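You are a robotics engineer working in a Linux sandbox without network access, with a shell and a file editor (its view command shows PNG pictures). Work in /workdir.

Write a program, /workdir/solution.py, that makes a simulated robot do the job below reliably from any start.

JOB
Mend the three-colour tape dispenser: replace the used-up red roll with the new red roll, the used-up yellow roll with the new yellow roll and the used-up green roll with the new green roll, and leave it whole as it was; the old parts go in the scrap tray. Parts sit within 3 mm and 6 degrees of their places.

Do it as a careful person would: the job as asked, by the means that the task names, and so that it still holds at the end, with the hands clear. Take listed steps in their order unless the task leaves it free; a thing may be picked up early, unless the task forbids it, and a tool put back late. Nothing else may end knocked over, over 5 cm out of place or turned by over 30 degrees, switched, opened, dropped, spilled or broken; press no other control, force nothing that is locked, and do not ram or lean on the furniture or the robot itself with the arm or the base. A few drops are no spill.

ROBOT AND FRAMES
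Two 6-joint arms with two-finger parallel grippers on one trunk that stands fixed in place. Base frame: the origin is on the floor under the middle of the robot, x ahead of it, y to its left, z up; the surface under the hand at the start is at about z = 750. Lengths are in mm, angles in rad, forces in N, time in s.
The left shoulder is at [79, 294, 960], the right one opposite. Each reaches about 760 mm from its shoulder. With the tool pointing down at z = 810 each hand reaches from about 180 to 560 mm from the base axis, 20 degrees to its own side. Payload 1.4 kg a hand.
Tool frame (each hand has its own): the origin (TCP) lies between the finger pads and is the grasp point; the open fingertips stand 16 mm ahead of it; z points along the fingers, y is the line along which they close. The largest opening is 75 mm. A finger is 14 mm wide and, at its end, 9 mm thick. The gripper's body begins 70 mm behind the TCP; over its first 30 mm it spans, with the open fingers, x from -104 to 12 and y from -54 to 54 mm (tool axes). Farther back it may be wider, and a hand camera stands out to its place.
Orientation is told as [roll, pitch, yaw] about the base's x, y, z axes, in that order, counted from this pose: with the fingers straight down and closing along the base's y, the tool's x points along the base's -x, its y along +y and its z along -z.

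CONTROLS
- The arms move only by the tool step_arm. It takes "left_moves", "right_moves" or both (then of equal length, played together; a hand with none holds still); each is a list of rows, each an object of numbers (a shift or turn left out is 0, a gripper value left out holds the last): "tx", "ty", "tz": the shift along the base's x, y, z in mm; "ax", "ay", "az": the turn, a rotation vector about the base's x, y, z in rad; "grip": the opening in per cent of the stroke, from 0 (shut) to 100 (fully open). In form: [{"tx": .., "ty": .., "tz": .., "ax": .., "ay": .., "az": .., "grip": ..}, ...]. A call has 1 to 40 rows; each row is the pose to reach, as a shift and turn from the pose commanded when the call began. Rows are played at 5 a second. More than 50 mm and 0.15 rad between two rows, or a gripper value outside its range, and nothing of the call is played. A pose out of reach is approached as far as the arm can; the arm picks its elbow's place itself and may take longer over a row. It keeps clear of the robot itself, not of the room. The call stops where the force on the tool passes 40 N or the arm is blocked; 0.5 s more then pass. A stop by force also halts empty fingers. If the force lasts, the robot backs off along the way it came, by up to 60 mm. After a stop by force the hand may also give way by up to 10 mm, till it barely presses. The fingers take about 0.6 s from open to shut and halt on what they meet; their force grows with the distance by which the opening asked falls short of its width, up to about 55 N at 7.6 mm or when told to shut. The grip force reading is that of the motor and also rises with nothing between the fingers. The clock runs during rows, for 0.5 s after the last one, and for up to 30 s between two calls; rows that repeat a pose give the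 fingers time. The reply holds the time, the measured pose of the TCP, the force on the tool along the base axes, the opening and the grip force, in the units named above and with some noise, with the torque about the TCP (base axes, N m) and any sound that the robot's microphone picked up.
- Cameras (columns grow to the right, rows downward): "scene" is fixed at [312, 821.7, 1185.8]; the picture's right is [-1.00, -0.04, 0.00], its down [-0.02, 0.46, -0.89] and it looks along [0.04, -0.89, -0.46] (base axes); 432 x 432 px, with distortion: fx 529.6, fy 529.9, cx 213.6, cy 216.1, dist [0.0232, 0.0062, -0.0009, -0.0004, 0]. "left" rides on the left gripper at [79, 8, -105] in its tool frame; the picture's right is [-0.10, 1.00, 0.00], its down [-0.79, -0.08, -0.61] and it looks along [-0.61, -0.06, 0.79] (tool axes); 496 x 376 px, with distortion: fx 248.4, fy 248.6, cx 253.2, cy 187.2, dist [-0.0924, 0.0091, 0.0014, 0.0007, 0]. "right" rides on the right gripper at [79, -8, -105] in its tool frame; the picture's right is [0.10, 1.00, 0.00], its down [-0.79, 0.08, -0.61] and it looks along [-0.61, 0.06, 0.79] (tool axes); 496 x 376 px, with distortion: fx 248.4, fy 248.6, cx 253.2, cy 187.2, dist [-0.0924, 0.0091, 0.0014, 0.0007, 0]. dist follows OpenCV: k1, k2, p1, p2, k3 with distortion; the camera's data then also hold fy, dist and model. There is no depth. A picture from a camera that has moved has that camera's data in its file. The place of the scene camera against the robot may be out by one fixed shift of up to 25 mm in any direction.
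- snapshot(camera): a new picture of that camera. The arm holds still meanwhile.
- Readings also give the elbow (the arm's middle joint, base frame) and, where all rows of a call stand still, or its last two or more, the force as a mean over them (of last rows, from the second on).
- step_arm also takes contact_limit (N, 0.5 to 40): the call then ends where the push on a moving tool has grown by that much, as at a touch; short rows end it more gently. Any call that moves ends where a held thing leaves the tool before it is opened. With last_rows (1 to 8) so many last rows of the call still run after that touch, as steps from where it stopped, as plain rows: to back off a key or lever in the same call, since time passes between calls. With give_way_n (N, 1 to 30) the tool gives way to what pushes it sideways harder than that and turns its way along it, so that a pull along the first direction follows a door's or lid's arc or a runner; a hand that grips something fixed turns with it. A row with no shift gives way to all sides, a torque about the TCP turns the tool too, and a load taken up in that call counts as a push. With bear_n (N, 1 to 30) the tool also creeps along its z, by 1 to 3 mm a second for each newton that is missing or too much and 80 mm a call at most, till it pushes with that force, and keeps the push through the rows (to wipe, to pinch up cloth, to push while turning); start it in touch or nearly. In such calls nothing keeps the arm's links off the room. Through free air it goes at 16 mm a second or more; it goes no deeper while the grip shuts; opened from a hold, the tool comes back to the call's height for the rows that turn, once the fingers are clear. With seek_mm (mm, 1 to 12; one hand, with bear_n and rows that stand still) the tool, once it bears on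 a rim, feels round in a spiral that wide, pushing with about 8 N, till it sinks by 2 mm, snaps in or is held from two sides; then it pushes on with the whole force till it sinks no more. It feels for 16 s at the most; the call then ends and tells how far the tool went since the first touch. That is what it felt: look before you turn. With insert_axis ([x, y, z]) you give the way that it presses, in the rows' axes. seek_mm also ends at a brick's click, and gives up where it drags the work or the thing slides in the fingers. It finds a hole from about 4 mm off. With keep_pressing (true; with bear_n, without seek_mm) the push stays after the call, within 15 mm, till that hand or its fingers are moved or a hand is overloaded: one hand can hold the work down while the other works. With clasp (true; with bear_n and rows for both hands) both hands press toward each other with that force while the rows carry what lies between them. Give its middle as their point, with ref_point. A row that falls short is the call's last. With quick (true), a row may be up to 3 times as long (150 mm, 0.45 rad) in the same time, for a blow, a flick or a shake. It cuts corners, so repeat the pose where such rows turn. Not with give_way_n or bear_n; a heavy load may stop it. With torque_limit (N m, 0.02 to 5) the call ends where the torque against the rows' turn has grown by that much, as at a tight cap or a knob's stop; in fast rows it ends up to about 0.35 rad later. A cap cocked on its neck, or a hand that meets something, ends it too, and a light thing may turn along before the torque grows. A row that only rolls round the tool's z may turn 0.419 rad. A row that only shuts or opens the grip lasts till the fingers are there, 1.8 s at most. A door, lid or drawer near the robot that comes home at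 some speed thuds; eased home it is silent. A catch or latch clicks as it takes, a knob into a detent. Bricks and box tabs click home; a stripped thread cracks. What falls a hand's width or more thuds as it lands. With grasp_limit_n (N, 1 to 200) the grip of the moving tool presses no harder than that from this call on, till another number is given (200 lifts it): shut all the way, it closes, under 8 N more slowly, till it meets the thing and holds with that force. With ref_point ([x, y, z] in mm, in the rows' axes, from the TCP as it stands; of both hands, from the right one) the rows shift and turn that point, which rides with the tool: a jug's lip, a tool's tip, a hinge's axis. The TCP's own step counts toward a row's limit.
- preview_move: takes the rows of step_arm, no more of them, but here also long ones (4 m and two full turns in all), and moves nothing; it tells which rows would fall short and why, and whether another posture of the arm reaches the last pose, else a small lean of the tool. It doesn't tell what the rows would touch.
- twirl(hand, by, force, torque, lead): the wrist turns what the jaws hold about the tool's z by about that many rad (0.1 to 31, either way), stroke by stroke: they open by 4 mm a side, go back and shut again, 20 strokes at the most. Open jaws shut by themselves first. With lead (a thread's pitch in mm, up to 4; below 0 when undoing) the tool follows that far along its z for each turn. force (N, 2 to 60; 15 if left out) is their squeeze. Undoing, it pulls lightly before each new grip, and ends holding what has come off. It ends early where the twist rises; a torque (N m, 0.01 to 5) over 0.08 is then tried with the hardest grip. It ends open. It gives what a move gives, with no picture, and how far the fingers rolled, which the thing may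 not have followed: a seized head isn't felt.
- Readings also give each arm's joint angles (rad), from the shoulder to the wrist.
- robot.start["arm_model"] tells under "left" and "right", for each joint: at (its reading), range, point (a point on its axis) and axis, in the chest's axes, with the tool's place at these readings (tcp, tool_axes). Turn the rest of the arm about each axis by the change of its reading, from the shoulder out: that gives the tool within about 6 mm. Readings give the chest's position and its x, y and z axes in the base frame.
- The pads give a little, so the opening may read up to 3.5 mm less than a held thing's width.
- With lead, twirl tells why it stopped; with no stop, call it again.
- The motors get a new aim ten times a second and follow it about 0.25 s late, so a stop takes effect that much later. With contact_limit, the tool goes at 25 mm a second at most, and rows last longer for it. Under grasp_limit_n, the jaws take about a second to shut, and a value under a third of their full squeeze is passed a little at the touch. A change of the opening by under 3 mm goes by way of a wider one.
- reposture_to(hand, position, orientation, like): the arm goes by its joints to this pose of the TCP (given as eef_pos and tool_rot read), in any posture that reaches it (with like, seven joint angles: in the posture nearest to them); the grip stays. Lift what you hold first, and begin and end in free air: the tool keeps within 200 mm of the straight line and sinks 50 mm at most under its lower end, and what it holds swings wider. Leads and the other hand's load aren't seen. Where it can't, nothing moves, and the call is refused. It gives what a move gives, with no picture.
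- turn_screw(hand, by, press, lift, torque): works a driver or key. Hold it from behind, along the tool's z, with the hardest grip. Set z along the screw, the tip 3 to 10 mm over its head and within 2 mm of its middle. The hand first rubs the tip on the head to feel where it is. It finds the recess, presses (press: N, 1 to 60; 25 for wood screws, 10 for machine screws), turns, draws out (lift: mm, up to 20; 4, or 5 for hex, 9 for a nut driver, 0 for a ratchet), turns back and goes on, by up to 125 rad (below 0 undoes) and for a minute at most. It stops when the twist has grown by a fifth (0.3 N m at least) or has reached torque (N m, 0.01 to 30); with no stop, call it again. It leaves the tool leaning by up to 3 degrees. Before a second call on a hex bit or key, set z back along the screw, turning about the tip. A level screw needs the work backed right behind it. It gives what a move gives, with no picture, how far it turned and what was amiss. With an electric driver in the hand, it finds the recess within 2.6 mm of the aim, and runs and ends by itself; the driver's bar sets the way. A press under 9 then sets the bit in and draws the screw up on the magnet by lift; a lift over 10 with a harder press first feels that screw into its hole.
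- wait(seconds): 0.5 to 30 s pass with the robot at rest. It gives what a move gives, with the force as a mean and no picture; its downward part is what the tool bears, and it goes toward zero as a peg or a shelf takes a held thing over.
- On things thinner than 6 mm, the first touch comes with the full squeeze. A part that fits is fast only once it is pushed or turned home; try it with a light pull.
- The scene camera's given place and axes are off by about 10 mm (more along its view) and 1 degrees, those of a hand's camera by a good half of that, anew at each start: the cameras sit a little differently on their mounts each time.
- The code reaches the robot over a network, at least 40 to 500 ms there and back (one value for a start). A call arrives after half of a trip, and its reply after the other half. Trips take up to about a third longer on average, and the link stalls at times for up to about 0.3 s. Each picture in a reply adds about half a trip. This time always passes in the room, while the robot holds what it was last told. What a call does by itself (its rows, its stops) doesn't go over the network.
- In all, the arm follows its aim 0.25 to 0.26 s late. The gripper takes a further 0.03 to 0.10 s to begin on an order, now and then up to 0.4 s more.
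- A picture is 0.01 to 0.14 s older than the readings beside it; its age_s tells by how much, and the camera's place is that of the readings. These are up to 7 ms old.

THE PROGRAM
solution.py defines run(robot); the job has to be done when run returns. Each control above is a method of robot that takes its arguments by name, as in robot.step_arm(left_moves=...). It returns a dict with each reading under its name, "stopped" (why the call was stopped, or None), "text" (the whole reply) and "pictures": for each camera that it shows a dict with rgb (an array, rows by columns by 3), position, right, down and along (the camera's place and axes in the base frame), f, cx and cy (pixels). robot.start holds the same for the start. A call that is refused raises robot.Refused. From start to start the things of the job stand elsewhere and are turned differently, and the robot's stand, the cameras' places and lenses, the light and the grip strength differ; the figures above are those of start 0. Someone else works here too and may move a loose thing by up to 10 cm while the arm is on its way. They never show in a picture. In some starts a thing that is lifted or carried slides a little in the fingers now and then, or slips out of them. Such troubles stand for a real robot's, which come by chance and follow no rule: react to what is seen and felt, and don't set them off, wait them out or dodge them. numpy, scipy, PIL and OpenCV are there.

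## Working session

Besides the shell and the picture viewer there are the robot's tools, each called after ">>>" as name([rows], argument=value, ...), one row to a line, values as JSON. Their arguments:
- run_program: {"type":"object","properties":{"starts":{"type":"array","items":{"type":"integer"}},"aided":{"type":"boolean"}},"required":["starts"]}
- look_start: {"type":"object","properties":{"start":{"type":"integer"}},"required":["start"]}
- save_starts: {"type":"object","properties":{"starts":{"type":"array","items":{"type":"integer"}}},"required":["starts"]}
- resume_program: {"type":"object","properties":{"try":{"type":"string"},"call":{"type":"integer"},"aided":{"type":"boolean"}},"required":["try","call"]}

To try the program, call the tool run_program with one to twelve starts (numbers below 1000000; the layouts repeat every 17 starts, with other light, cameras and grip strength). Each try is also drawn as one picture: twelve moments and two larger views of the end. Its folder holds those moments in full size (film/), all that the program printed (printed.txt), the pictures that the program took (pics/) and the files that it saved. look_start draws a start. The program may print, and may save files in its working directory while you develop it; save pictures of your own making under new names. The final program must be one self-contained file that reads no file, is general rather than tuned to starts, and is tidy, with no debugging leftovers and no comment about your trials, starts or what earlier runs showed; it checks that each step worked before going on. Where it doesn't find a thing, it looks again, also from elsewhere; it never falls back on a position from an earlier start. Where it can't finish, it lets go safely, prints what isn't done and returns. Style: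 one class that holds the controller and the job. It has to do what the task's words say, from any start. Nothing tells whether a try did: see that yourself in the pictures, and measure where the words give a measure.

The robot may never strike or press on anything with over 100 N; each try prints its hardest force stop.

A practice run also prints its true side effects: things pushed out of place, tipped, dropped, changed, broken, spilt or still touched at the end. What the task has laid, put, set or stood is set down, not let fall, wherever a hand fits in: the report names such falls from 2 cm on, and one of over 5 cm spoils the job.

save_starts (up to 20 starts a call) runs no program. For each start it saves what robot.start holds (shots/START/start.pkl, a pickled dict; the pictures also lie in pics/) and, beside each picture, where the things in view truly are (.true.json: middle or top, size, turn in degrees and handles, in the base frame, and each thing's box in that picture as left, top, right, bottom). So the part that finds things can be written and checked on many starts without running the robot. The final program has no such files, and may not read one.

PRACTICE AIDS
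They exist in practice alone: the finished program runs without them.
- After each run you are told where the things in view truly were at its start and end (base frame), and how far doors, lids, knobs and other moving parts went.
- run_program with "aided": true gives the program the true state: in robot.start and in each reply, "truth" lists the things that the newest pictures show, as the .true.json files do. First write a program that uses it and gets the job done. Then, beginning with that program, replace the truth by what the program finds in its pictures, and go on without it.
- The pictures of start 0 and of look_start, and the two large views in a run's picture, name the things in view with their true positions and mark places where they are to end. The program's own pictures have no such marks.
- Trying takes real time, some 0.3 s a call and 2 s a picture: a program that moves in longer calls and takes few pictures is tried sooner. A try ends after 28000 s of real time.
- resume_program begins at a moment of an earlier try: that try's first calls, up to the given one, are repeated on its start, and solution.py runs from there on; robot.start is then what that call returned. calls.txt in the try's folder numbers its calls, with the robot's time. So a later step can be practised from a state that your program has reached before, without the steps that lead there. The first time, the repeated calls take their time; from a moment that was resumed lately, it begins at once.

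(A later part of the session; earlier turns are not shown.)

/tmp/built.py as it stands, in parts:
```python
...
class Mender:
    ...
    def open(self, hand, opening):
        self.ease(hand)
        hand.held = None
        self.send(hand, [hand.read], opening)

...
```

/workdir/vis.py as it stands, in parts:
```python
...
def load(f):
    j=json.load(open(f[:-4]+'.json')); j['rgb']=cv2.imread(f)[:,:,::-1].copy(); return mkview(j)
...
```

```bash
cd /workdir && cat src/h_job.py
```

```text
    # ---------------------------------------------------------------------------- handling

    def sight(self, hand, thing):
        """Look at a resting thing, and note where it is now."""
        view = self.look(hand)
        if self.bays[thing.colour] is thing:
            self.need_dispenser(view)
        elif not self.locate(view, thing):
            thing.place = None
            raise Trouble(f"the {thing.name} is not where it was")
        elif thing.place is not None and not self.in_tray(thing):
            self.note_edges(view, thing)

    def need_dispenser(self, view):
        if not view.dispenser:
            self.recover()
            if not any(other.dispenser for other in self.look_around(self.dispenser[:3, 3])):
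                raise Trouble("the dispenser is nowhere to be seen")
            raise Trouble("the dispenser was not where it had been")

    def over(self, hand, thing, planner, opening=None):
        """Go above a resting thing and look at it; gives the plan, fitted to what was seen."""
        self.park(hand.other)
        plan = planner()
        for attempt in range(4):
            if not plan:
                raise Trouble(f"the {thing.name} is out of the {hand.name} hand's reach")
            before = self.place_of(thing)
            self.travel(hand, shift(Z * HOVER) @ plan.T, opening)
            self.sight(hand, thing)
            change, heights, fresh = self.place_of(thing) @ inverse(before), self.relief(thing), planner()
            plan.T = change @ plan.T
            stayed = apart(self.place_of(thing), before)[0] < 18 and norm(turn_of(change)) < 0.2
            gain = fresh and self.crowding(plan.T, plan.width, heights) - self.crowding(fresh.T, plan.width, heights)
            if stayed and (not fresh or gain < 40 or attempt > 1):
                return plan
            plan = fresh
        raise Trouble(f"the {thing.name} does not stay in its place")

    def pick(self, hand, thing, grips):
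        plan = self.over(hand, thing, lambda: self.plan_pick(hand, thing, grips), 2 * max(thing.radius, COLLAR) + SPARE)
        width = girth(thing, plan.grip)
        self.approach(hand, plan.T, (26, 14, 6, 0))
        self.settle(hand, plan.T, 1.2, 3)
        if apart(self.tool(hand), plan.T)[0] > 5 or not self.shut(hand, thing.force, width):
            for side in (-1, 1) if hand.width > width else ():
                self.bumps[cells_near(apply(plan.T, (0, side * (thing.radius + 8), 12)), 7)] = 1
            raise Trouble(f"the {hand.name} hand does not get hold of the {thing.name}")
        self.take(hand, thing, self.place_of(thing))
        if thing.spindle and not from_side(hand.holds):
            thing.spindle = 0
        self.withdraw(hand)
        self.look(hand)

    def above(self, hand, place):
        """Carry a thing to above a place and look; gives the place as the hand will have it."""
        self.park(hand.other)
        plan = self.plan(hand, place, [hand.holds], hand.width, self.relief())
        if not plan:
            raise Trouble(f"a place is out of the {hand.name} hand's reach")
        self.travel(hand, shift(Z * 55) @ plan.T)
        return plan.T @ plan.grip, self.look(hand)

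    def put_down(self, hand, place):
        thing, standing = hand.held, place[2, 0] > 0.9
        self.approach(hand, place @ inverse(hand.holds), (26, 14, 6, 1))
        if standing and thing.radius > DRUM and thing.spindle is not None:
            self.settle(hand, shift(Z * 1.5) @ place @ inverse(hand.holds), 3, 2)
            thing.spindle, thing.fast = STANDS_OUT, False
        self.open(hand, hand.width + SPARE)
        thing.place = None if standing and thing.radius == DRUM else place
        thing.hint, thing.shifted = place[:3, 3], True
        self.withdraw(hand)

    def set_aside(self, hand):
        """Set a thing down on the bare desk. A spindle cannot stand, so it is first taken from the side."""
        if hand.held.radius == DRUM and not from_side(hand.holds) and self.hand_over(hand, DRUM_GRIPS):
            hand = hand.other
        self.put_down(hand, self.above(hand, self.free_spot(hand))[0])

    def meet(self, holder, plan, opening):
        """Bring the free hand to what the other holds; gives that thing's place."""
        taker, thing = holder.other, holder.held
        holder.meetings += 1
        if max(apart(plan.place, self.tool(holder) @ holder.holds)) > 0.01:
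            self.park(taker)
            self.travel(holder, plan.place @ inverse(holder.holds))
            self.look(holder)
        place = self.tool(holder) @ holder.holds
        way = (place @ plan.T)[:3, :3] @ BACK
        self.travel(taker, shift(way * 80) @ place @ plan.T, opening)
        for gaps, slack in (((), 16), ((45, 26), 5)):
            self.approach(taker, place @ plan.T, gaps, way)
            found = self.measure(self.look(taker), model_of(thing), place, slack, 0.04)
            if found.score > 0.5:
                place = found.place
            elif not gaps:
                raise Trouble(f"the {taker.name} hand does not see the {thing.name}")
        self.approach(taker, place @ plan.T, (19, 12, 6, 0), way)
        self.settle(taker, place @ plan.T, 1.5, 2)
        return place

    def back_off(self, hand):
        self.withdraw(hand, self.tool(hand)[:3, :3] @ BACK, 80)

    def hand_over(self, giver, grips):
        """Pass a thing to the other hand, if that can take it with one of these grips."""
        taker, thing = giver.other, giver.held
        width = girth(thing, grips[0])
        plan = not taker.held and self.meeting(giver, grips, width)
        if not plan:
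            return False
        place = self.meet(giver, plan, width + SPARE)
        if not self.shut(taker, thing.force, width):
            raise Trouble(f"the {taker.name} hand closed to {taker.width} mm at the {thing.name}")
        self.take(taker, thing, place)
        self.open(giver, giver.width + 10)
        self.back_off(giver)
        self.look(taker)
        return True

    def obtain(self, thing, hand, grips, suits):
        """Get a thing into a hand with a grip that suits, by way of the other hand or the desk if need be."""
        other = hand.other
        if not grips:
            raise Trouble(f"no grip on the {thing.name} will do")
        for _ in range(7):
            if hand.held is thing and suits(hand.holds):
                return
            if other.held is thing and not hand.held:
                if not self.hand_over(other, grips):
                    self.set_aside(other)
                continue
            taker, choice = (hand, None) if hand.held else self.taker_for(thing, hand, grips)
            if not taker.held:
                self.pick(taker, thing, choice)
            elif not (taker.held is thing and self.hand_over(taker, self.counter_grips(thing, taker.holds))):
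                self.set_aside(taker)
        raise Trouble(f"the {hand.name} hand does not get a good grip on the {thing.name}")

    def counter_grips(self, thing, grip):
        return self.end_grips(thing) if from_side(grip) else self.side_grips(thing)

    def taker_for(self, thing, hand, grips):
        """Which hand should pick a thing up, and how, if it is wanted in this hand with these grips."""
        if self.place_of(thing) is None:
            self.search(thing)
        counter, every = self.counter_grips(thing, grips[0]), self.side_grips(thing) + self.end_grips(thing)
        odd, other = self.odd_grips(thing), hand.other
        for taker, choice in ((hand, grips), (other, counter[:3]), (other, counter), (hand, every), (other, every),
                              (other, odd), (hand, odd)):
            if self.plan_pick(taker, thing, choice):
                return taker, choice
        thing.hint, thing.place = self.place_of(thing)[:3, 3], None
        raise Trouble(f"the {thing.name} lies where neither hand can take it")

    # ---------------------------------------------------------------------------- the job

    def ready_roll(self, roll):
        """Make sure that a new roll stands where the helper can work on it with ease."""
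        holder = self.holder(roll)
        if not holder:
            if roll.place is None:
                self.search(roll)
            if roll.place[2, 0] > 0.98 and self.plan_thread(roll, COLLAR_GRIPS):
                easy = self.plan_pick(self.helper, roll, TOP_GRIPS[:3])
                if roll.shifted or easy and easy.cost < 80:
                    return
            holder = min(self.hands, key=lambda hand: getattr(self.plan_pick(hand, roll, TOP_GRIPS), "cost", np.inf))
        self.obtain(roll, holder, TOP_GRIPS, lambda grip: not from_side(grip))
        self.set_aside(holder)

    def draw_spindle(self, colour):
        """The keeper lifts the used-up roll out of its bay; the helper draws the spindle from it."""
        core, spindle, roll = self.cores[colour], self.spindles[colour], self.rolls[colour]
        keeper, hand = self.keeper, self.helper
        self.ready_roll(roll)
        self.obtain(core, keeper, CORE_GRIPS, from_side)
        plan = self.meeting(keeper, self.good_grips(self.plan_thread, roll, COLLAR_GRIPS), 2 * COLLAR)
        if not plan:
            self.set_aside(keeper)
            raise Trouble(f"the fingers do not fit round the collar of the {spindle.name}")
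        place = self.meet(keeper, plan, 2 * COLLAR + 12)
        for back in (1.5, 3, 5, None):
            if self.shut(hand, core.force, 2 * COLLAR):
                break
            if back is None or hand.width < 2 * COLLAR:
                raise Trouble(f"the {hand.name} hand closed to {hand.width} mm at the {spindle.name}")
            self.open(hand, 2 * COLLAR + 10)
            self.settle(hand, place @ shift(X * back) @ plan.T, 0.8)
        self.shut(hand, spindle.force, 2 * COLLAR)
        self.take(hand, spindle, place @ shift(X * core.spindle))
        start = self.tool(hand)
        for distance in (24, 60):
            self.line(hand, shift(place[:3, 0] * distance) @ start, 4)
        core.spindle = None
        self.look(keeper)

    def scrap(self, colour):
        """Lay the used-up roll in the scrap tray, and see that it is there."""
        core = self.cores[colour]
        if self.tray is None:
            self.find_tray()
        if core.place is None and not self.holder(core):
            self.search(core)
        if not self.in_tray(core):
            hand = self.porter(core)
            self.obtain(core, hand, CORE_GRIPS + TOP_GRIPS, lambda grip: True)
            place = self.scrap_spot(hand)
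            if place is None:
                self.find_tray()
                raise Trouble("no free place in the scrap tray is in reach")
            place, view = self.above(hand, self.tray @ place)
            place = inverse(self.tray) @ place
            self.follow_tray(view)
            place = self.tray @ place
            if any(other.done and apart(other.place, place)[0] < 34 for other in self.cores.values()):
                raise Trouble("the place in the scrap tray is taken")
            self.put_down(hand, place)
            self.sight(hand, core)
        core.done = self.in_tray(core)

    def in_tray(self, thing):
        if thing.place is None or self.tray is None:
            return False
        local = apply(inverse(self.tray), thing.place[:3, 3])
        return (np.abs(local[:2]) < TRAY.half - 8).all() and local[2] < 35

    def thread(self, colour):
        """Put the spindle into the new roll, nose first, till its pin stands on the desk."""
        hand, spindle, roll = self.helper, self.spindles[colour], self.rolls[colour]
        self.ready_roll(roll)
        self.obtain(spindle, hand, self.good_grips(self.plan_thread, roll, SPINDLE_GRIPS),
                    lambda grip: self.plan_thread(roll, [grip]))
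        plan = self.over(hand, roll, lambda: self.plan_thread(roll, [hand.holds]))
        attitude, aside = (plan.T @ plan.grip)[:3, :3], unit(plan.T[:3, 0] * (1, 1, 0)) * self.aside()

        def aim():
            return pose(attitude, roll.place[:3, 3] + Z * STANDS_OUT + aside) @ inverse(hand.holds)
        self.approach(hand, aim(), (38, 29))
        self.sight(hand, roll)
        self.lower_into(hand, aim(), (25, 22, 19, 16, 12, 6, 1), 5.5)
        self.open(hand, 2 * COLLAR + SPARE)
        roll.spindle = STANDS_OUT
        self.withdraw(hand, distance=30)

    def push_home(self, roll):
        """The helper's fingertips push on the collar till the spindle snaps into the roll."""
        plan = self.meeting(self.keeper, PUSH_GRIPS, 0)
        if not plan:
            self.set_aside(self.keeper)
            raise Trouble(f"the spindle in the {roll.name} is out of reach")
        plan.T, self.sounds = shift(X * (roll.spindle + 2)) @ plan.T, ""
        place = self.meet(self.keeper, plan, 11)
        for depth in range(8, 45 + int(roll.spindle), 7):
            if "snap" not in self.sounds:
                self.line(self.helper, place @ shift(X * -depth) @ plan.T, 4)
        roll.spindle, roll.fast = 0, True
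        self.back_off(self.helper)
        self.look(self.keeper)

    def seat(self, colour):
        """Lower the new roll with its spindle into the bay, and see that it sits there."""
        hand, roll = self.keeper, self.rolls[colour]
        self.obtain(roll, hand, self.good_grips(self.plan_seat, roll, ROLL_GRIPS),
                    lambda grip: self.plan_seat(roll, [grip]))
        if not roll.fast:
            return self.push_home(roll)
        before = self.bay(colour)
        place, view = self.above(hand, before)
        self.need_dispenser(view)
        if apart(before, self.bay(colour))[0] > 15:
            raise Trouble("the dispenser is not where it was")

        def aim(along):
            return self.bay(colour) @ shift(X * along) @ inverse(before) @ place @ inverse(hand.holds)
        # The spindle enters midway between the walls, and then leans its collar toward one of them.
        midway = (NOSE - SPINDLE) / 2 + self.aside()
        self.approach(hand, aim(midway), (46, 38))
        self.look(hand)
        self.lower_into(hand, aim(midway), (33, 29, 25, 21, 15, 14), 19)
        self.lower_into(hand, aim(0.5), (9, 4, 0, 0), 8)
        if not roll.fast:
            raise Trouble(f"the spindle has come loose in the {roll.name}")
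        self.open(hand, 2 * ROLL + 12)
        self.bays[colour] = roll
        self.withdraw(hand)
        self.inspect(roll, self.look(hand))

    def inspect(self, roll, view):
        """See whether a new roll sits in its bay within 3 mm and 6 degrees."""
        bay = self.bay(roll.colour)
        found = self.measure(view, model_of(roll), bay, 10, 0.1)
        roll.done = found.score > 0.5 and self.in_bay(roll.colour, found.place)
        if not roll.done:
            self.bays[roll.colour], roll.hint = None, bay[:3, 3]
            roll.place = found.place if found.score > 0.5 else None
            raise Trouble(f"the {roll.name} does not sit in its bay")

    def recover(self):
        """After trouble: feel what the hands still hold, and get them clear."""
        for hand in self.hands:
            with suppress(Exception):
                self.send(hand, [hand.read] * 3)
        for hand in self.hands:
            if hand.held and hand.width < hand.gripped - 6:
                hand.held.hint, hand.held = self.tool(hand)[:3, 3], None
        for hand in sorted(self.hands, key=lambda hand: bool(hand.held)):
            core = hand.held and self.cores[hand.held.colour]
            if core and hand.held.radius == DRUM and core.spindle is not None:
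                hand.held = None if hand.other.held is core else core
            with suppress(Exception):
                if not hand.held:
                    self.open(hand, min(hand.width + 12, STROKE))
                if apart(self.tool(hand), self.tool(hand.other))[0] < 70:
                    self.back_off(hand)
                elif self.lowest(hand, self.tool(hand)) < TABLE + 60:
                    self.withdraw(hand)

    def attempt(self, step, *arguments):
        """Take a step, and recover if it fails; tell whether it worked."""
        try:
            step(*arguments)
        except Exception as trouble:
            print(trouble)
            self.recover()
            return False
        return True

    def renew(self, colour):
        """Take the steps that one colour still needs, each up to a few times."""
        core, roll, tries = self.cores[colour], self.rolls[colour], Counter()
        self.share_work(roll)
        while not (core.done and roll.done):
            if core.spindle is not None:
                step = self.draw_spindle
            elif not core.done and tries[self.scrap] < TRIES and (not self.helper.held or self.porter(core).held is core):
                step = self.scrap
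            else:
                step = self.thread if roll.spindle is None else self.seat
            tries[step] += 1
            if tries[step] > TRIES or roll.done and step != self.scrap:
                return
            self.attempt(step, colour)

    def let_go(self):
        """Set down whatever the hands still hold, and take them away."""
        for hand in self.hands * 2:
            if hand.held:
                self.attempt(self.set_aside, hand)
            self.attempt(self.park, hand)

    def mend(self):
        if self.attempt(self.survey):
            for colour in COLOURS * 2:
                self.attempt(self.renew, colour)
                self.let_go()
        for thing in [*self.cores.values(), *self.rolls.values()]:
            if not thing.done:
                print(f"Not done: the {thing.name} is not in {'its bay' if thing.radius == ROLL else 'the scrap tray'}.")


def run(robot):
    Mender(robot).mend()
```

```bash
cd /workdir && cat dev.py && cat S S2 L C H V
```

```text
# development wrapper: logs, overlays and truth comparison around the real program
import glob,os,pickle,time,traceback,sys
SRC=''.join(open(f).read() for f in sorted(glob.glob('/workdir/src/[a-z]_*.py')))
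open('/tmp/built.py','w').write(SRC)
exec(compile(SRC,'/tmp/built.py','exec'))
np.set_printoptions(precision=1,suppress=True,linewidth=200)
BUDGET=900;MAXREC=12;DROPS=None
if os.path.exists('/workdir/drops.py'): exec(open('/workdir/drops.py').read())
G=Record(rec=0,log=None,n=0,t=0,truth={},view=None,fits=[],calls=[],step='')
def say(*a):
    if G.log: print(f'[{G.n} t{G.t:.0f}]',*a,file=G.log,flush=True)
def draw(v,fits,s=2):
    im=cv2.resize((np.clip(v.image/200,0,1)**.75*255).astype(np.uint8),None,fx=s,fy=s,interpolation=cv2.INTER_CUBIC)
    for f in fits:
        if not hasattr(f,'pixels'): continue
        for q,g in zip(f.pixels,f.good):
            cv2.circle(im,tuple(((q+.5)*s*16-8).astype(int).tolist()),12,(0,255,255) if g else (255,0,255),-1,cv2.LINE_AA,4)
    return im
VIEWS=[]
_fit=fit
def fit(view,model,guess,slack,play,keep=3):
    f=_fit(view,model,guess,slack,play,keep)
    if not hasattr(view,'fits'): view.fits=[];VIEWS.append(view)
    view.fits.append(f);f.guess=guess
    return f
def flush(keep=0):
    while len(VIEWS)>keep:
        v=VIEWS.pop(0)
        if hasattr(v,'n'): cv2.imwrite(f'dbg/{v.n:03d}_{v.hand.name[0]}.jpg',draw(v,[f for f in v.fits if f.score>.35] or v.fits)[...,::-1],[1,88]);save(G.m,v)
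class Spy:
    def __init__(s,r): s.r=r;s.start=r.start;s.Refused=r.Refused;s.keep(r.start)
    def keep(s,res):
        for t in res.get('truth',[]):
            if 'centre' in t and t['name']!='ribbed spindle': G.truth[t['name']]=t
        sp=[t for t in res.get('truth',[]) if t['name']=='ribbed spindle']
        if 'truth' in res: G.spindles=sp;G.fresh=res['truth']
        G.t=res.get('t',G.t)
    def __getattr__(s,k):
        def call(**kw):
            if G.n>=BUDGET: raise KeyboardInterrupt('budget')
            res=getattr(s.r,k)(**kw);G.n+=1;s.keep(res)
            odd=[l[:200] for l in res['text'].split('\n') if any(w in l for w in('reach','heard','short','left the','slip','meet'))]
            if odd or res.get('stopped'): say('!!',k,res.get('stopped'),odd)
            G.calls.append((k,kw,{a:b for a,b in res.items() if a!='pictures'}))
            return res
        return call
def tru(name):
    t=G.truth.get(name);return None if t is None else np.array(t['centre'])
def desc(T): return f'{T[:3,3]} ax{np.round(T[:3,0]*100).astype(int)}'
class Dev(Mender):
    def view_from(s,hand,picture):
        v=super().view_from(hand,picture);v.n=G.n;v.picture=picture;v.truth=getattr(G,'fresh',None);return v
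    def learn(s,view,found):
        b=s.belief.copy();seen=view.camera@found.T
        stands=pose(turn(Z*b[38]),(*b[36:38],795))
        super().learn(view,found)
        say(f'  learn {view.hand.name} v{view.n} {found.score:.2f}/{found.count} miss',seen[:3,3]-stands[:3,3],np.degrees(turn_of(seen@inverse(stands))),'REJECTED' if (b==s.belief).all() else '')
    def look(s,hand):
        before=hand.holds if hand.held else None
        v=super().look(hand)
        if hand.held:
            f=v.fits[0];raw=hand.camera@f.T
            say(f'  held {hand.held.name} {f.score:.2f}/{f.count}',desc(raw),'was',desc(before),'w',hand.width,'sp',hand.held.spindle)
        v.step=G.step;v.held=hand.held and hand.held.name;v.holds=getattr(hand,'holds',None)
        return v
    def measure(s,view,model,guess,slack,play,keep=3):
        f=super().measure(view,model,guess,slack,play,keep)
        if sys._getframe(1).f_code.co_name not in('<listcomp>','best'): say(f'  measure v{getattr(view,"n","")} {f.score:.2f}/{f.count}',desc(f.place),'off',f.place[:3,3]-guess[:3,3],f'{angle(f.place[:3,0],guess[:3,0]):.1f}deg')
        return f
    def settle(s,hand,T,*a,**k):
        n=G.n;ok=super().settle(hand,T,*a,**k);now=s.tool(hand)
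        say(f'  settle {hand.name} {G.n-n} calls err',now[:3,3]-T[:3,3],f'{np.degrees(apart(now,T)[1]):.1f}deg',ok);return ok
    def shut(s,hand,force,width):
        ok=super().shut(hand,force,width);say(f'  shut {hand.name} for {width} w',hand.width,ok,'other moved',s.tool(hand.other)[:3,3]-getattr(s,'p0',s.tool(hand.other)[:3,3]) if G.step in('meet',) else '');return ok
    def meeting(s,holder,grips,width):
        p=super().meeting(holder,grips,width)
        say('  meeting',p and (desc(p.place),f'room {hands_apart(inverse(holder.holds),holder.width,p.T,width):.1f} body {bodies_apart(inverse(holder.holds),p.T):.1f} grip',desc(inverse(p.T)),'q',solve(holder.arm,p.place@inverse(holder.holds)),solve(holder.other.arm,p.place@p.T)));return p
    def approach(s,hand,T,gaps,way=Z):
        s.p0=s.tool(hand.other)[:3,3]
        super().approach(hand,T,gaps,way)
        if gaps: say(f'  approach {hand.name} to {gaps[-1]} err',s.tool(hand)[:3,3]-T[:3,3]-way*gaps[-1],'q3 %.2f'%hand.q[2])
    def spot(s,view,thing,near,*a):
        f=super().spot(view,thing,near,*a)
        if not a:
            b=f or max(s.fits,key=lambda f:f.score*f.count*f.paint**4,default=None)
            say(f'  spot v{view.n} {thing.name}','FOUND' if f else 'none',b and f'{desc(b.place)} sp {b.spindle} {b.score:.2f}/{b.count} paint {b.paint:.2f}')
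            if not hasattr(view,'fits'): view.fits=[];VIEWS.append(view)
            if b and hasattr(b,'pixels'): b.guess=b.T;view.fits.append(b)
        return f
    def with_spindle(s,view,thing,found):
        f=super().with_spindle(view,thing,found)
        if f is not found or f.paint<.8: say(f'  state v{view.n} {thing.name} {thing.spindle}->{f.spindle} {f.score:.2f}/{f.count} paint {f.paint:.2f} (was {found.score:.2f} {found.paint:.2f})')
        return f
    def send(s,hand,path,opening=None,**o):
        t=hand.held
        if DROPS and t and opening is None and len(path)>3 and t.colour not in G.dropped:
            kind=('spindle' if t.radius==DRUM else ('core' if t.spindle is None else 'old') if t.radius==CORE else None if t.spindle is None else 'fast' if t.fast else 'loose')
            who=[sys._getframe(k).f_code.co_name for k in(1,2,3)]
            lift=who[1:]==['withdraw','pick'];carry=who[0]=='travel'
            if kind==G.want[t.colour] and(carry and G.rng.random()<.8 or lift and G.rng.random()<.25):
                G.dropped.add(t.colour);k=len(path)-1 if lift else int(G.rng.integers(1,min(len(path),18)))
                rows=[dict(zip(("tx","ty","tz","ax","ay","az"),difference(T,hand.read).tolist())) for T in path[:k+2]]
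                rows[k]['grip']=float(min(100,100*(hand.width+8)/STROKE));rows.append({**rows[-1],'grip':0.})
                r=s.robot.step_arm(**{hand.name+'_moves':rows});s.read(r);hand.lead=np.zeros(6)
                say('DROP',t.name,kind,'lift' if lift else f'row {k}/{len(path)}',s.tool(hand)[:3,3]);raise Trouble('forced drop')
        return super().send(hand,path,opening,**o)
    def recover(s):
        G.rec+=1
        if not isinstance(sys.exc_info()[1],(Trouble,type(None))): say('Error',traceback.format_exc()[-700:])
        if G.rec>MAXREC: say('RECOVER',sys.exc_info()[1]);raise KeyboardInterrupt('too many recoveries')
        say('RECOVER',sys.exc_info()[1]);say('  truth',[(t['name'],t['centre'],t.get('tilt')) for t in getattr(G,'fresh',[]) if any(k in t['name'] for k in('red','yellow','green','ribbed')) and 'centre' in t and abs(t['centre'][2]-795)>1]);super().recover();say('  holds',[(h.held and h.held.name,h.width) for h in s.hands])
def save(s,v):
    hand=v.hand
    pickle.dump(dict(picture=v.picture,hand=hand.name,q=v.q,width=v.width,other=v.other,camera=v.camera,mount=hand.camera,solids=v.solids,truth=v.truth,step=getattr(v,'step',''),
        held=getattr(v,'held',None),holds=getattr(v,'holds',None),fits=[(f.T,f.guess,f.score,f.count) for f in getattr(v,'fits',[])],dispenser=s.dispenser),open(f'dbg/{v.n:03d}_{hand.name[0]}.pkl','wb'))
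def traced(name):
    base=getattr(Mender,name)
    def f(s,*a,**k):
        G.step=name;say('==',name,*[getattr(x,'name',x) for x in a if isinstance(x,str) or hasattr(x,'name')])
        try: r=base(s,*a,**k)
        except Trouble as e: raise
        if name=='share_work': say('  keeper',s.keeper.name)
        if name=='survey':
            for h in s.hands:
                say('cam',h.name,h.camera[:3,3],'terms',np.degrees(s.belief[h.terms]).round(2).tolist())
            say('dispenser',desc(s.dispenser),tru('used-up yellow roll'),'tray',s.tray is not None and desc(s.tray),tru('scrap tray'))
            for c in COLOURS: say(c,s.rolls[c].place is not None and s.rolls[c].place[:3,3],tru(c+' roll'))
            cv2.imwrite('dbg/bare.png',np.uint8(255-s.relief()[::-1,::-1]*3))
        flush(2);return r
    setattr(Dev,name,f)
for name in STEPS if 'STEPS' in globals() else 'survey hand_over meet scrap draw_spindle thread seat push_home inspect search pick put_down set_aside find_tray share_work'.split():
    if hasattr(Mender,name): traced(name)
def run(robot):
    os.makedirs('dbg',exist_ok=True);G.log=open('log.txt','w');t0=time.process_time()
    m=Dev(Spy(robot));G.m=m
    if DROPS:
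        G.rng=np.random.default_rng(int(np.asarray(robot.start['pictures']['scene']['rgb'],int).sum())+SALT);G.dropped=set()
        G.want={c:G.rng.choice(list(DROPS),p=np.array(list(DROPS.values()))/sum(DROPS.values())) for c in COLOURS};say('want',G.want)
    try: m.mend()
    except Trouble as e: say('END',e)
    except KeyboardInterrupt as e: say('ABORT',e)
    except Exception: say(traceback.format_exc()[-900:])
    say('DONE' if all(t.done for t in m.things[:6]) else 'UNFINISHED');flush();pickle.dump(G.calls,open('calls.pkl','wb'));say('cpu',time.process_time()-t0)
#!/usr/bin/env python3
# anomalies of a run: S run[:start]
import sys,glob,re,numpy as np
r,s=(sys.argv[1]+':*').split(':')[:2]
for d in sorted(glob.glob(f'/workdir/runs/{int(r):03d}_start{s}'),key=lambda d:int(d.split('start')[-1])):
    L=open(d+'/log.txt').read().split('\n');step='';out=[];ins=[];col=[]
    for l in L:
        if '==' in l: step=l.split('==')[1].strip()[:26]
        vec=lambda key:np.array(re.search(key+r' \[([^\]]*)\]',l).group(1).split(),float)
        m=re.search(r' (\d\.\d\d)/(\d+)',l);odd=False
        if 'DROP' in l or ' state ' in l or 'RECOVER' in l or 'ABORT' in l or 'Traceback' in l or 'Error' in l or 'REJECTED' in l or ' spot ' in l or '== search' in l or '== set_aside' in l or 'keeper right' in l: odd=True
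        elif '!!' in l: odd=not re.search(r"None \['heard: (pop|snap)'\]",l)
        elif 'shut right for 30' in l: col.append('+' if 'True' in l else '-')
        elif 'shut' in l: odd='False' in l
        elif 'settle' in l: odd='False' in l or norm>7 if (norm:=np.linalg.norm(vec('err'))) else False
        elif 'approach' in l: odd=np.linalg.norm(vec('err'))>4.5
        elif 'measure' in l and m:
            odd=float(m.group(1))<.62 or np.linalg.norm(vec('off'))>15
            if 'inspect' in step: ins.append(f"{m.group(1)} {np.linalg.norm(vec('off')):.1f}mm {l.split()[-1]}")
        elif ' held ' in l and m:
            a=np.array(re.findall(r'(?<!ax)\[([^\]t]*)\]',l)[0].split(),float);odd=float(m.group(1))<.56 or np.linalg.norm(a-vec('was'))>5.5
        if odd: out.append(f'   {step:26}|'+re.sub(r'\s+',' ',l)[:150])
    print(d.split('/')[-1],L[-3:-1],'collar',''.join(col).replace('++','+'),'inspect',ins);print('\n'.join(out[:int(sys.argv[2]) if len(sys.argv)>2 else 30]))
#!/bin/bash
# short story of a run: drops, recoveries, finds
r=${1%%:*}; s=${1#*:}; [ "$s" = "$1" ] && s='*'
for d in runs/$(printf %03d $((10#$r)))_start$s; do echo "#### $d"; grep -E "DROP|RECOVER|FOUND|Error|left the|ABORT|DONE|UNFIN|== set_aside|keeper right|state .*[0-9e]->" $d/log.txt | grep -v "forced drop" | grep -vE "state .* (None->None|0->0|15.0->15.0)" | sed -E 's/ +/ /g; s/ t[0-9]+\]/]/; s/step_arm stopped in//; s/; the commanded.*//' | cut -c1-135 | awk '{k=$0; sub(/^\[[0-9]+\] /,"",k); if(k!=p) print; p=k}' | head -${2:-45}; done
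#!/bin/bash
# show the log of a run: L run[:start] [from] [count]
r=${1%%:*}; s=${1#*:}; [ "$s" = "$1" ] && s='*'
grep -v "  learn\|cam \|0 calls" runs/$(printf %03d $((10#$r)))_start$s/log.txt | tail -n +${2:-1} | head -n ${3:-500} | cut -c1-170
#!/usr/bin/env python3
# calls of a run: C run first last
import sys,glob,pickle,numpy as np
np.set_printoptions(precision=1,suppress=True,linewidth=200)
c=pickle.load(open(glob.glob(f'/workdir/runs/{int(sys.argv[1].split(":")[0]):03d}_start{(sys.argv[1]+":*").split(":")[1]}/calls.pkl')[0],'rb'))
names=sys.argv[4:]
for i in range(int(sys.argv[2])-1,min(len(c),int(sys.argv[3]))):
    k,kw,r=c[i]
    if 't' not in r:
        print(i+1,k,[(t['name'],t['centre'],t.get('tilt')) for t in r.get('truth',[]) if any(n in t['name'] for n in names) and 'centre' in t]);continue
    mv=[(h,len(kw[h+'_moves']),np.array([kw[h+'_moves'][-1][a] for a in('tx','ty','tz')]),kw[h+'_moves'][0].get('grip')) for h in('left','right') if h+'_moves' in kw]
    print(i+1,f"t{r['t']:.0f}",*[f'{h[0]}{n} {d} g{g if g is None else round(g)}' for h,n,d,g in mv],'|',*[f"{h[0].upper()} {np.array(r[h+'_eef_pos'])} F{np.array(r[h+'_force']).round().astype(int)} w{r[h+'_gripper_width']}" for h in('left','right')],r['stopped'] or '')
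#!/usr/bin/env python3
# H run:start name : when a thing's true place changed
import sys,pickle,numpy as np
r,s=sys.argv[1].split(':');calls=pickle.load(open(f'/workdir/runs/{int(r):03d}_start{s}/calls.pkl','rb'));last=None;seen=0
for n,(k,kw,res) in enumerate(calls,1):
    for t in res.get('truth',[]):
        if t['name']==sys.argv[2] and 'centre' in t:
            p=np.array(t['centre'])
            if last is None or np.linalg.norm(p-last)>float(sys.argv[3] if len(sys.argv)>3 else 2): print(f'{seen}..{n}',p.astype(int).tolist(),t.get('yaw'),t.get('tilt'),end=' | ');last=p
            seen=n
print()
#!/usr/bin/env python3
# V run start:call ... -> v/m.jpg : crops round the fits of saved looks
import sys,glob,numpy as np,cv2,pickle
from mont import mont
from dev import make_view,project
r=int(sys.argv[1]);ims=[];labs=[];full=False;cols=4
for a in sys.argv[2:]:
    if a=='full': full=True;continue
    if ':' in a: s,a=a.split(':')
    f=glob.glob(f'/workdir/runs/{r:03d}_start{s}/dbg/{int(a):03d}_*.jpg')
    if not f: print('missing',s,a);continue
    im=cv2.imread(f[0])[...,::-1]
    if full: im=cv2.resize(im,None,fx=.62,fy=.62,interpolation=cv2.INTER_AREA)
    else:
        d=pickle.load(open(f[0][:-3]+'pkl','rb'));v=make_view(d['picture'])
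        c=project(v,d['fits'][-1][0][:3,3])*2 if d['fits'] else np.array([496,300.])
        c=np.clip(c,[190,170],[802,582]).astype(int);im=im[c[1]-170:c[1]+170,c[0]-190:c[0]+190]
    ims.append(np.ascontiguousarray(im));labs.append(f'{s}:{a}')
mont(ims,'/workdir/v/m.jpg',3 if full else 5,1.0,labels=labs)
```

```bash
cd /workdir && ./C 029:108 44 63; ./H 029:108 "tape dispenser" 2 | head
```

```text
44 t106 r2 [-0.4  0.2 -6.1] gNone | L [301.5 401.4 988.4] F[ 1  0 -1] w75.1 R [ 191.1 -456.3  772.6] F[0 1 1] w67.9 
45 t106 r1 [ 0.  -1.2  0.5] gNone | L [301.5 401.4 988.4] F[ 1 -1  0] w75.1 R [ 190.6 -456.4  772.3] F[-1  0  2] w67.9 
46 t107 r1 [ 0.5 -1.1  0.8] gNone | L [301.5 401.4 988.4] F[ 1  0 -1] w75.1 R [ 190.8 -458.   772.8] F[-1  1  1] w67.9 
47 t109 r1 [0. 0. 0.] g0 | L [301.1 401.3 988.4] F[ 0 -1  0] w75.1 R [ 191.5 -457.3  773. ] F[0 0 0] w51.6 
48 t110 r6 [-0.4  0.5 50. ] gNone | L [301.1 401.3 988.4] F[0 0 0] w75.1 R [ 191.3 -456.7  821. ] F[0 0 0] w51.6 
49 snapshot []
50 t114 r16 [237.7 125.7 147.6] gNone | L [301.1 401.3 988.4] F[1 0 0] w75.1 R [ 247.1 -526.6  964.4] F[ 0  1 -2] w51.6 
51 t118 r16 [  44.2  311.3 -139.9] gNone | L [301.1 401.3 988.4] F[0 0 0] w75.1 R [ 290.2 -217.3  827.6] F[ 0 -1  0] w51.6 
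52 t122 r18 [36.6 39.6  0.3] gNone | L [301.1 401.3 988.3] F[0 1 0] w75.1 R [ 323.4 -177.4  825.8] F[-1 -1  0] w51.6 
53 t126 r18 [36.6 39.6  0.3] gNone | L [301.1 401.3 988.3] F[1 0 1] w75.1 R [ 351.7 -145.3  829.6] F[-2 -4  4] w51.6 
54 t130 r18 [36.6 39.6  0.3] gNone | L [301.1 401.3 988.3] F[1 0 1] w75.1 R [ 356.  -139.1  833.5] F[ -6 -16  12] w51.6 
55 t134 r18 [36.6 39.6  0.3] gNone | L [301.1 401.3 988.3] F[1 0 0] w75.1 R [432.3 -59.8 827.4] F[0 0 0] w51.6 
56 t138 r18 [36.6 39.6  0.3] gNone | L [301.1 401.3 988.3] F[0 0 0] w75.1 R [472.5 -18.7 829.2] F[-3  0  0] w51.6 
57 snapshot []
58 t140 r4 [  1.    0.8 -30.6] gNone | L [301.1 401.3 988.3] F[ 0  0 -1] w75.1 R [473.3 -17.6 799.9] F[ 1 -1  0] w51.6 
59 t142 r2 [  0.5   0.5 -12.7] gNone | L [301.1 401.3 988.3] F[1 0 0] w75.1 R [475.7 -16.2 787. ] F[5 2 0] w51.6 
60 t143 r2 [-1.9 -0.9 -7.8] gNone | L [301.1 401.3 988.3] F[ 0  1 -1] w75.1 R [473.8 -16.8 779.1] F[-5 -2  2] w51.6 
61 t144 r2 [ 0.  -0.3 -4.9] gNone | L [301.  401.3 988.3] F[0 0 1] w75.1 R [475.4 -17.6 779.4] F[3 2 3] w51.6 
62 t145 r1 [0. 0. 0.] g87 | L [301.1 401.2 988.3] F[1 1 0] w75.1 R [473.9 -16.7 778.5] F[ 0 -1  2] w65.7 
63 t146 r5 [-0.2 -0.2 49.8] gNone | L [301.1 401.2 988.3] F[1 0 0] w75.1 R [470.5 -18.5 816.9] F[ 0  0 -1] w65.8 
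0..2 [512, -113, 776] -90.0 0 | 
```

```bash
cd /workdir && python3 - <<'E'
import pickle,numpy as np
c=pickle.load(open('runs/029_start108/calls.pkl','rb'))
for i in (47,49,50):
    k,kw,r=c[i]
    print(i+1,r['text'][:900]);print([np.round(list(m.values()),2).tolist() for m in kw['right_moves']])
E
./L 029:108 1 40
```

```text
48 t: 110.5
left_eef_pos: [301.1, 401.3, 988.4]
left_tool_rot: [0.007, -0.178, 0.353]
left_force: [0.3, 0.2, -0.3]
left_moment: [0.04, 0.03, 0.01]
left_gripper_width: 75.1
left_gripper_force: 0.2
left_joint angles: [-0.391, -0.037, 0.0, 1.812, 1.189, 1.571, -0.038]
left_elbow: [69.4, 303.8, 1223.7]
right_eef_pos: [191.3, -456.7, 821.0]
right_tool_rot: [0.003, 0.335, -0.953]
right_force: [0.0, 0.5, 0.2]
right_moment: [-0.03, -0.01, -0.02]
right_gripper_width: 51.6
right_gripper_force: 16.2
right_joint angles: [-0.901, 0.445, 0.0, 2.079, 0.953, 1.55, 0.051]
right_elbow: [142.6, -405.8, 1198.5]
right joints allow a turn about the tool's z of: [1.047, -1.571]
chest position: [0.2, 0.1, 959.9]
chest axes: [[1.0, 0.0, 0.0], [0.0, 1.0, 0.0], [0.0, 0.0, 1.0]]
[[-0.06, 0.08, 8.34, 0.0, 0.0, -0.0], [-0.13, 0.16, 16.68, 0.0, 0.0, -0.0], [-0.19, 0.25, 25.02, 0.0, 0.0, -0.0], [-0.26, 0.33, 33.35, 0.0, 0.0, -0.0], [-0.32, 0.41, 41.69, 0.0, 0.0, -0.0], [-0.39, 0.49, 50.03, 0.0, 0.0, -0.0]]
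50 t: 113.8
left_eef_pos: [301.1, 401.3, 988.4]
left_tool_rot: [0.007, -0.178, 0.353]
left_force: [0.9, -0.2, 0.4]
left_moment: [0.02, 0.01, 0.02]
left_gripper_width: 75.1
left_gripper_force: 0.1
left_joint angles: [-0.391, -0.037, 0.0, 1.812, 1.189, 1.571, -0.038]
left_elbow: [69.4, 303.8, 1223.7]
right_eef_pos: [247.1, -526.6, 964.4]
right_tool_rot: [0.01, 0.222, -0.953]
right_force: [-0.5, 0.6, -2.2]
right_moment: [-0.01, -0.02, -0.04]
right_gripper_width: 51.6
right_gripper_force: 16.1
right_joint angles: [-0.901, 0.461, 0.0, 1.381, 1.522, 1.548, 0.051]
right_elbow: [147.0, -405.6, 1195.2]
right hand out of reach, approached as far as the arm can: row 6 (row 6: joint 4 at its end (1 is at the shoulder); short by 5.0 mm and 0.0 rad)
right joints allow a turn about the tool's z of: [2.094, -2.094]
chest position: [0.2, 0.1, 959.9]
chest axes: [[1.0, 0.0, 0.0], [0.0, 1.0, 0.0], [0.0, 0.0, 
[[13.85, -17.52, 20.8, -0.02, -0.01, -0.0], [25.97, -32.87, 43.58, -0.03, -0.02, -0.0], [36.24, -45.88, 68.01, -0.05, -0.04, -0.0], [44.55, -56.43, 93.72, -0.06, -0.05, -0.0], [50.83, -64.43, 120.35, -0.08, -0.06, -0.0], [55.04, -69.82, 147.49, -0.09, -0.07, -0.0], [77.9, -57.39, 146.88, -0.1, -0.08, -0.02], [100.1, -43.23, 146.38, -0.11, -0.08, -0.05], [121.5, -27.37, 146.02, -0.11, -0.09, -0.07], [141.96, -9.86, 145.79, -0.12, -0.09, -0.09], [161.34, 9.24, 145.72, -0.12, -0.09, -0.11], [179.52, 29.86, 145.79, -0.12, -0.1, -0.14], [196.35, 51.91, 146.01, -0.12, -0.1, -0.16], [211.73, 75.31, 146.38, -0.11, -0.1, -0.18], [225.54, 99.94, 146.91, -0.11, -0.1, -0.2], [237.67, 125.71, 147.58, -0.1, -0.1, -0.22]]
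51 t: 117.5
left_eef_pos: [301.1, 401.3, 988.4]
left_tool_rot: [0.007, -0.178, 0.353]
left_force: [0.5, 0.5, -0.3]
left_moment: [0.03, -0.01, 0.04]
left_gripper_width: 75.1
left_gripper_force: 0.1
left_joint angles: [-0.391, -0.037, 0.0, 1.812, 1.187, 1.571, -0.038]
left_elbow: [69.4, 303.8, 1223.7]
right_eef_pos: [290.2, -217.3, 827.6]
right_tool_rot: [-0.023, 0.373, -1.141]
right_force: [0.1, -0.9, -0.1]
right_moment: [-0.04, 0.04, 0.02]
right_gripper_width: 51.6
right_gripper_force: 15.5
right_joint angles: [-0.03, 0.328, 0.0, 2.227, 0.778, 1.248, 1.077]
right_elbow: [164.7, -303.8, 1210.1]
right joints allow a turn about the tool's z of: [0.873, -3.316]
chest position: [0.2, 0.1, 959.9]
chest axes: [[1.0, 0.0, 0.0], [0.0, 1.0, 0.0], [0.0, 0.0, 1.0]]
[[10.35, 26.78, 0.81, 0.01, 0.0, -0.02], [18.84, 54.43, 1.76, 0.02, 0.0, -0.04], [25.38, 82.83, 2.83, 0.03, 0.01, -0.06], [29.9, 111.84, 4.01, 0.05, 0.02, -0.08], [32.35, 141.3, 5.3, 0.06, 0.03, -0.1], [32.68, 171.07, 6.67, 0.07, 0.04, -0.12], [30.85, 200.98, 8.12, 0.09, 0.05, -0.14], [26.85, 230.89, 9.62, 0.1, 0.07, -0.15], [20.66, 260.64, 11.17, 0.11, 0.09, -0.17], [12.27, 290.05, 12.73, 0.12, 0.11, -0.19], [21.25, 294.98, -12.0, 0.12, 0.11, -0.19], [28.77, 299.38, -37.15, 0.12, 0.11, -0.19], [34.83, 303.22, -62.62, 0.12, 0.11, -0.19], [39.41, 306.49, -88.3, 0.12, 0.11, -0.19], [42.53, 309.18, -114.09, 0.12, 0.11, -0.19], [44.2, 311.27, -139.9, 0.12, 0.11, -0.19]]
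[0 t0] == survey
[24 t57] dispenser [344.5 -52.1 795.2] ax[-29  96  -1] [344. -54. 795.] tray [348.4 175.5 750. ] ax[99 16  0] [355. 173. 762.]
[24 t57] red False [ 186. -455.  759.]
[24 t57] yellow [ 332.2 -229.5  759.6] [ 328. -231.  759.]
[24 t57] green [ 432.3 -225.2  753.2] [ 429. -230.  759.]
[24 t57] == share_work new red roll
[24 t57]   keeper left
[24 t57] == draw_spindle red
[24 t57] == search new red roll
[26 t77]   spot v26 new red roll none None
[28 t79]   spot v28 new red roll none None
[30 t82]   spot v30 new red roll none None
[32 t86]   spot v32 new red roll none None
[34 t88]   spot v34 new red roll none None
[36 t93]   spot v36 new red roll FOUND [ 190.7 -457.9  759.6] ax[  1  -2 100] sp None 0.88/144 paint 0.98
[36 t93] == pick right new red roll
[38 t98]   measure v38 0.94/144 [ 189.  -457.7  759.2] ax[  0   1 100] off [-1.7  0.2 -0.4] 0.4deg
[40 t101]   measure v40 1.00/173 [ 188.9 -457.8  759.5] ax[  1   1 100] off [-0.1 -0.2  0.3] 0.7deg
[44 t106]   approach right to 0 err [-0.   1.2 -0.5] q3 2.13
[46 t107]   settle right 2 calls err [-0.3 -0.5 -0.3] 0.3deg True
[47 t109]   shut right for 54.0 w 51.6 True other moved 
[49 t110]   held new red roll 0.92/149 [ 0.6  0.3 12.3] ax[ 32  -1 -95] was [ 0.1 -0.  11.9] ax[ 31   0 -95] w 51.6 sp None
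[49 t110] == set_aside right
[50 t114] !! step_arm None ['right hand out of reach, approached as far as the arm can: row 6 (row 6: joint 4 at its end (1 is at the shoulder); short by 5.0 mm and 0.0 r
[56 t138]   settle right 5 calls err [-0.8  0.4  0.1] 0.4deg True
[57 t138]   held new red roll 0.89/151 [-0.2  0.2 11.5] ax[ 25   0 -97] was [ 0.6  0.3 12.3] ax[ 32   0 -95] w 51.6 sp None
[57 t138] == put_down right
[61 t144]   approach right to 1 err [ 1.6 -0.5  5.2] q3 1.22
[63 t146] == pick left used-up red roll
[70 t159]   approach left to 0 err [-1.2 -0.1 -0.3] q3 1.97
[73 t161]   settle left 3 calls err [-0.2  0.7 -1.4] 0.3deg True
[74 t163]   shut left for 34.0 w 32.6 True other moved 
[76 t164]   held used-up red roll 0.91/91 [-0.2 -0.4 10. ] ax[ 91   1 -42] was [ 0.9 -0.   8.5] ax[ 92   0 -39] w 32.6 sp 0
[76 t164]   meeting ('[400.  30. 905.] ax[-54 -54  64]', 'room 3.9 body 8.0 grip', '[ 2.8 -0.  28.1] ax[-29   0 -96]', 'q', array([0.5, 0.5, 1.5, 1. , 1.3, 1.4]), array([
[76 t164] == meet left
[78 t174]   held used-up red roll 0.93/92 [-0.5 -0.2 10.3] ax[ 91   0 -42] was [-0.2 -0.4 10. ] ax[ 91   0 -42] w 32.6 sp 0
[80 t181]   measure v80 0.71/60 [398.8  28.3 911.3] ax[-55 -57  61] off [-3.1  0.1  2.2] 1.3deg
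[82 t185]   approach right to 26 err [-1.1 -1.1 -1.8] q3 2.37
[83 t185]   measure v83 0.79/65 [400.3  28.  910.8] ax[-56 -57  60] off [ 1.5 -0.3 -0.5] 0.7deg
[87 t189]   approach right to 0 err [ 0.2 -1.7 -0.8] q3 2.33
```

```bash
cd /workdir && grep -h -B3 -A8 "0.00/0" runs/029_start104/log.txt | grep -v learn | cut -c1-190 | head -60; grep -c "0.00/0" runs/029_start*/log.txt
```

```text
[115 t240]   measure v115 1.00/33 [401.4 -57.4 902.6] ax[-41 -24  88] off [ 0.9 -4.5 -3.2] 0.7deg
[117 t244]   approach left to 26 err [-0.3 -0.2 -3.5] q3 1.44
[118 t244]   measure v118 0.00/0 [401.4 -57.4 902.6] ax[-41 -24  88] off [ 0.  0. -0.] 0.0deg
[122 t248]   approach left to 0 err [ 0.  -0.   1.5] q3 1.47
[123 t249]   settle left 1 calls err [0.8 0.8 0.3] 0.2deg True
[124 t251]   shut left for 54.0 w 52.9 True other moved [-0.2  0.  -0. ]
[127 t254]   held new red roll 0.56/84 [-1.8  0.   4.9] ax[ 97  -1 -24] was [-3.1  0.  10.7] ax[ 96   0 -27] w 52.9 sp 0
[127 t254] == push_home new red roll
[127 t254]   meeting ('[401.4 -53.3 907. ] ax[-42 -26  87]', 'room 9.1 body 21.4 grip', '[ 5.4  0.  33.7] ax[-29   0 -96]', 'q', array([0.5, 0.7, 1.5, 0.7, 0.7, 1.5]), array([0.7, 0.1, 2. , 
[127 t254] == meet left
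[129 t262]   measure v129 0.91/133 [401.2 -53.1 901.7] ax[-44 -26  86] off [-0.3  0.2 -5.3] 1.1deg
--
[211 t411]   settle left 0 calls err [ 0.1 -3.9  1.9] 0.4deg True
[212 t411]   held used-up yellow roll 0.78/98 [ 1.4 -0.1  9.3] ax[ 90   2 -44] was [ 0.9 -0.2  9.6] ax[ 89   0 -46] w 33.3 sp None
[212 t411]   measure v212 1.00/77 [496.1 327.6 749.1] ax[-98  21   1] off [-0.8  1.7 -1.4] 0.7deg
[212 t411]   measure v212 0.00/0 [544.  312.5 772.4] ax[-98  21   1] off [ 0. -0.  0.] 0.0deg
[212 t411] == put_down left
[216 t417]   approach left to 1 err [-0.4  1.5  0.3] q3 2.10
[219 t420]   measure v219 0.85/132 [445.9 343.8 772.1] ax[-98  21   2] off [0.6 5.2 1.6] 1.2deg
[219 t420] == thread yellow
[220 t424]   settle left 0 calls err [ 1.  -1.7  1.3] 0.3deg True
[221 t426]   settle right 0 calls err [0.4 0.3 3.5] 0.1deg True
[222 t426]   held spindle of the yellow roll 1.00/52 [ 1.4  0.  30. ] ax[-29   0 -96] was [ 2.5 -0.  27.8] ax[-29   0 -96] w 28.4 sp 0
[222 t426]   measure v222 0.86/163 [ 427.6 -340.9  755.6] ax[  0   1 100] off [-4.4 -0.9 -3.9] 0.6deg
--
[251 t471]   measure v251 1.00/33 [331.  -55.7 901.1] ax[-40 -25  88] off [-0.7 -3.6 -5.2] 0.7deg
[253 t475]   approach left to 26 err [-0.1 -0.1  0.6] q3 1.69
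[254 t475]   measure v254 0.00/0 [331.  -55.7 901.1] ax[-40 -25  88] off [ 0.  0. -0.] 0.0deg
[258 t479]   approach left to 0 err [ 1.1 -0.6 -0. ] q3 1.71
[258 t479]   settle left 0 calls err [ 1.1 -0.6 -0. ] 0.3deg True
[259 t481]   shut left for 54.0 w 52.9 True other moved [ 0.2 -0.2 -0. ]
[262 t485]   held new yellow roll 0.62/95 [-0.4 -0.   3.6] ax[ 97   1 -26] was [-1.3  0.  11.5] ax[ 96   0 -28] w 52.9 sp 0
[262 t485] == push_home new yellow roll
[262 t485]   meeting ('[332.2 -51.5 906.9] ax[-41 -27  87]', 'room 6.7 body 33.1 grip', '[ 5.4  0.  33.7] ax[-29   0 -96]', 'q', array([0.6, 0.6, 1.7, 0.6, 0.7, 1.5]), array([ 0.8, -0.1,  2.
[262 t485] == meet left
[264 t496]   settle right 0 calls err [0.6 0.7 3.4] 0.5deg True
--
[381 t686]   measure v381 1.00/32 [330.5 -55.8 900.5] ax[-43 -24  87] off [-0.9 -3.2 -5.5] 0.6deg
[383 t690]   approach left to 26 err [-0.4 -0.6 -1.1] q3 1.70
[384 t690]   measure v384 0.00/0 [330.5 -55.8 900.5] ax[-43 -24  87] off [ 0.  0. -0.] 0.0deg
[388 t694]   approach left to 0 err [0.8 0.3 0.9] q3 1.73
[388 t694]   settle left 0 calls err [0.8 0.3 0.9] 0.2deg True
[389 t696]   shut left for 54.0 w 52.6 True other moved [ 0.1 -0.2 -0. ]
[392 t699]   held new green roll 0.59/86 [-1.2 -0.   6.3] ax[ 97  -3 -25] was [-2.5  0.  12.2] ax[ 96   0 -28] w 52.6 sp 0
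[392 t699] == push_home new green roll
[392 t699]   meeting ('[331.3 -52.5 905. ] ax[-44 -26  86]', 'room 8.2 body 34.0 grip', '[ 5.4  0.  33.7] ax[-29   0 -96]', 'q', array([0.6, 0.6, 1.7, 0.6, 0.7, 1.5]), array([ 0.8, -0.1,  2.
[392 t699] == meet left
[394 t710]   settle right 0 calls err [ 2.6 -1.8  2.2] 0.4deg True
runs/029_start102/log.txt:1
runs/029_start103/log.txt:3
runs/029_start104/log.txt:4
runs/029_start105/log.txt:2
runs/029_start106/log.txt:4
runs/029_start107/log.txt:1
runs/029_start108/log.txt:3
runs/029_start109/log.txt:1
runs/029_start110/log.txt:2
runs/029_start111/log.txt:4
runs/029_start112/log.txt:0
runs/029_start113/log.txt:4
```

```bash
cd /workdir && ./V 29 full 104:115 118 127 104:251 254 262
```

```text
(no output)
```

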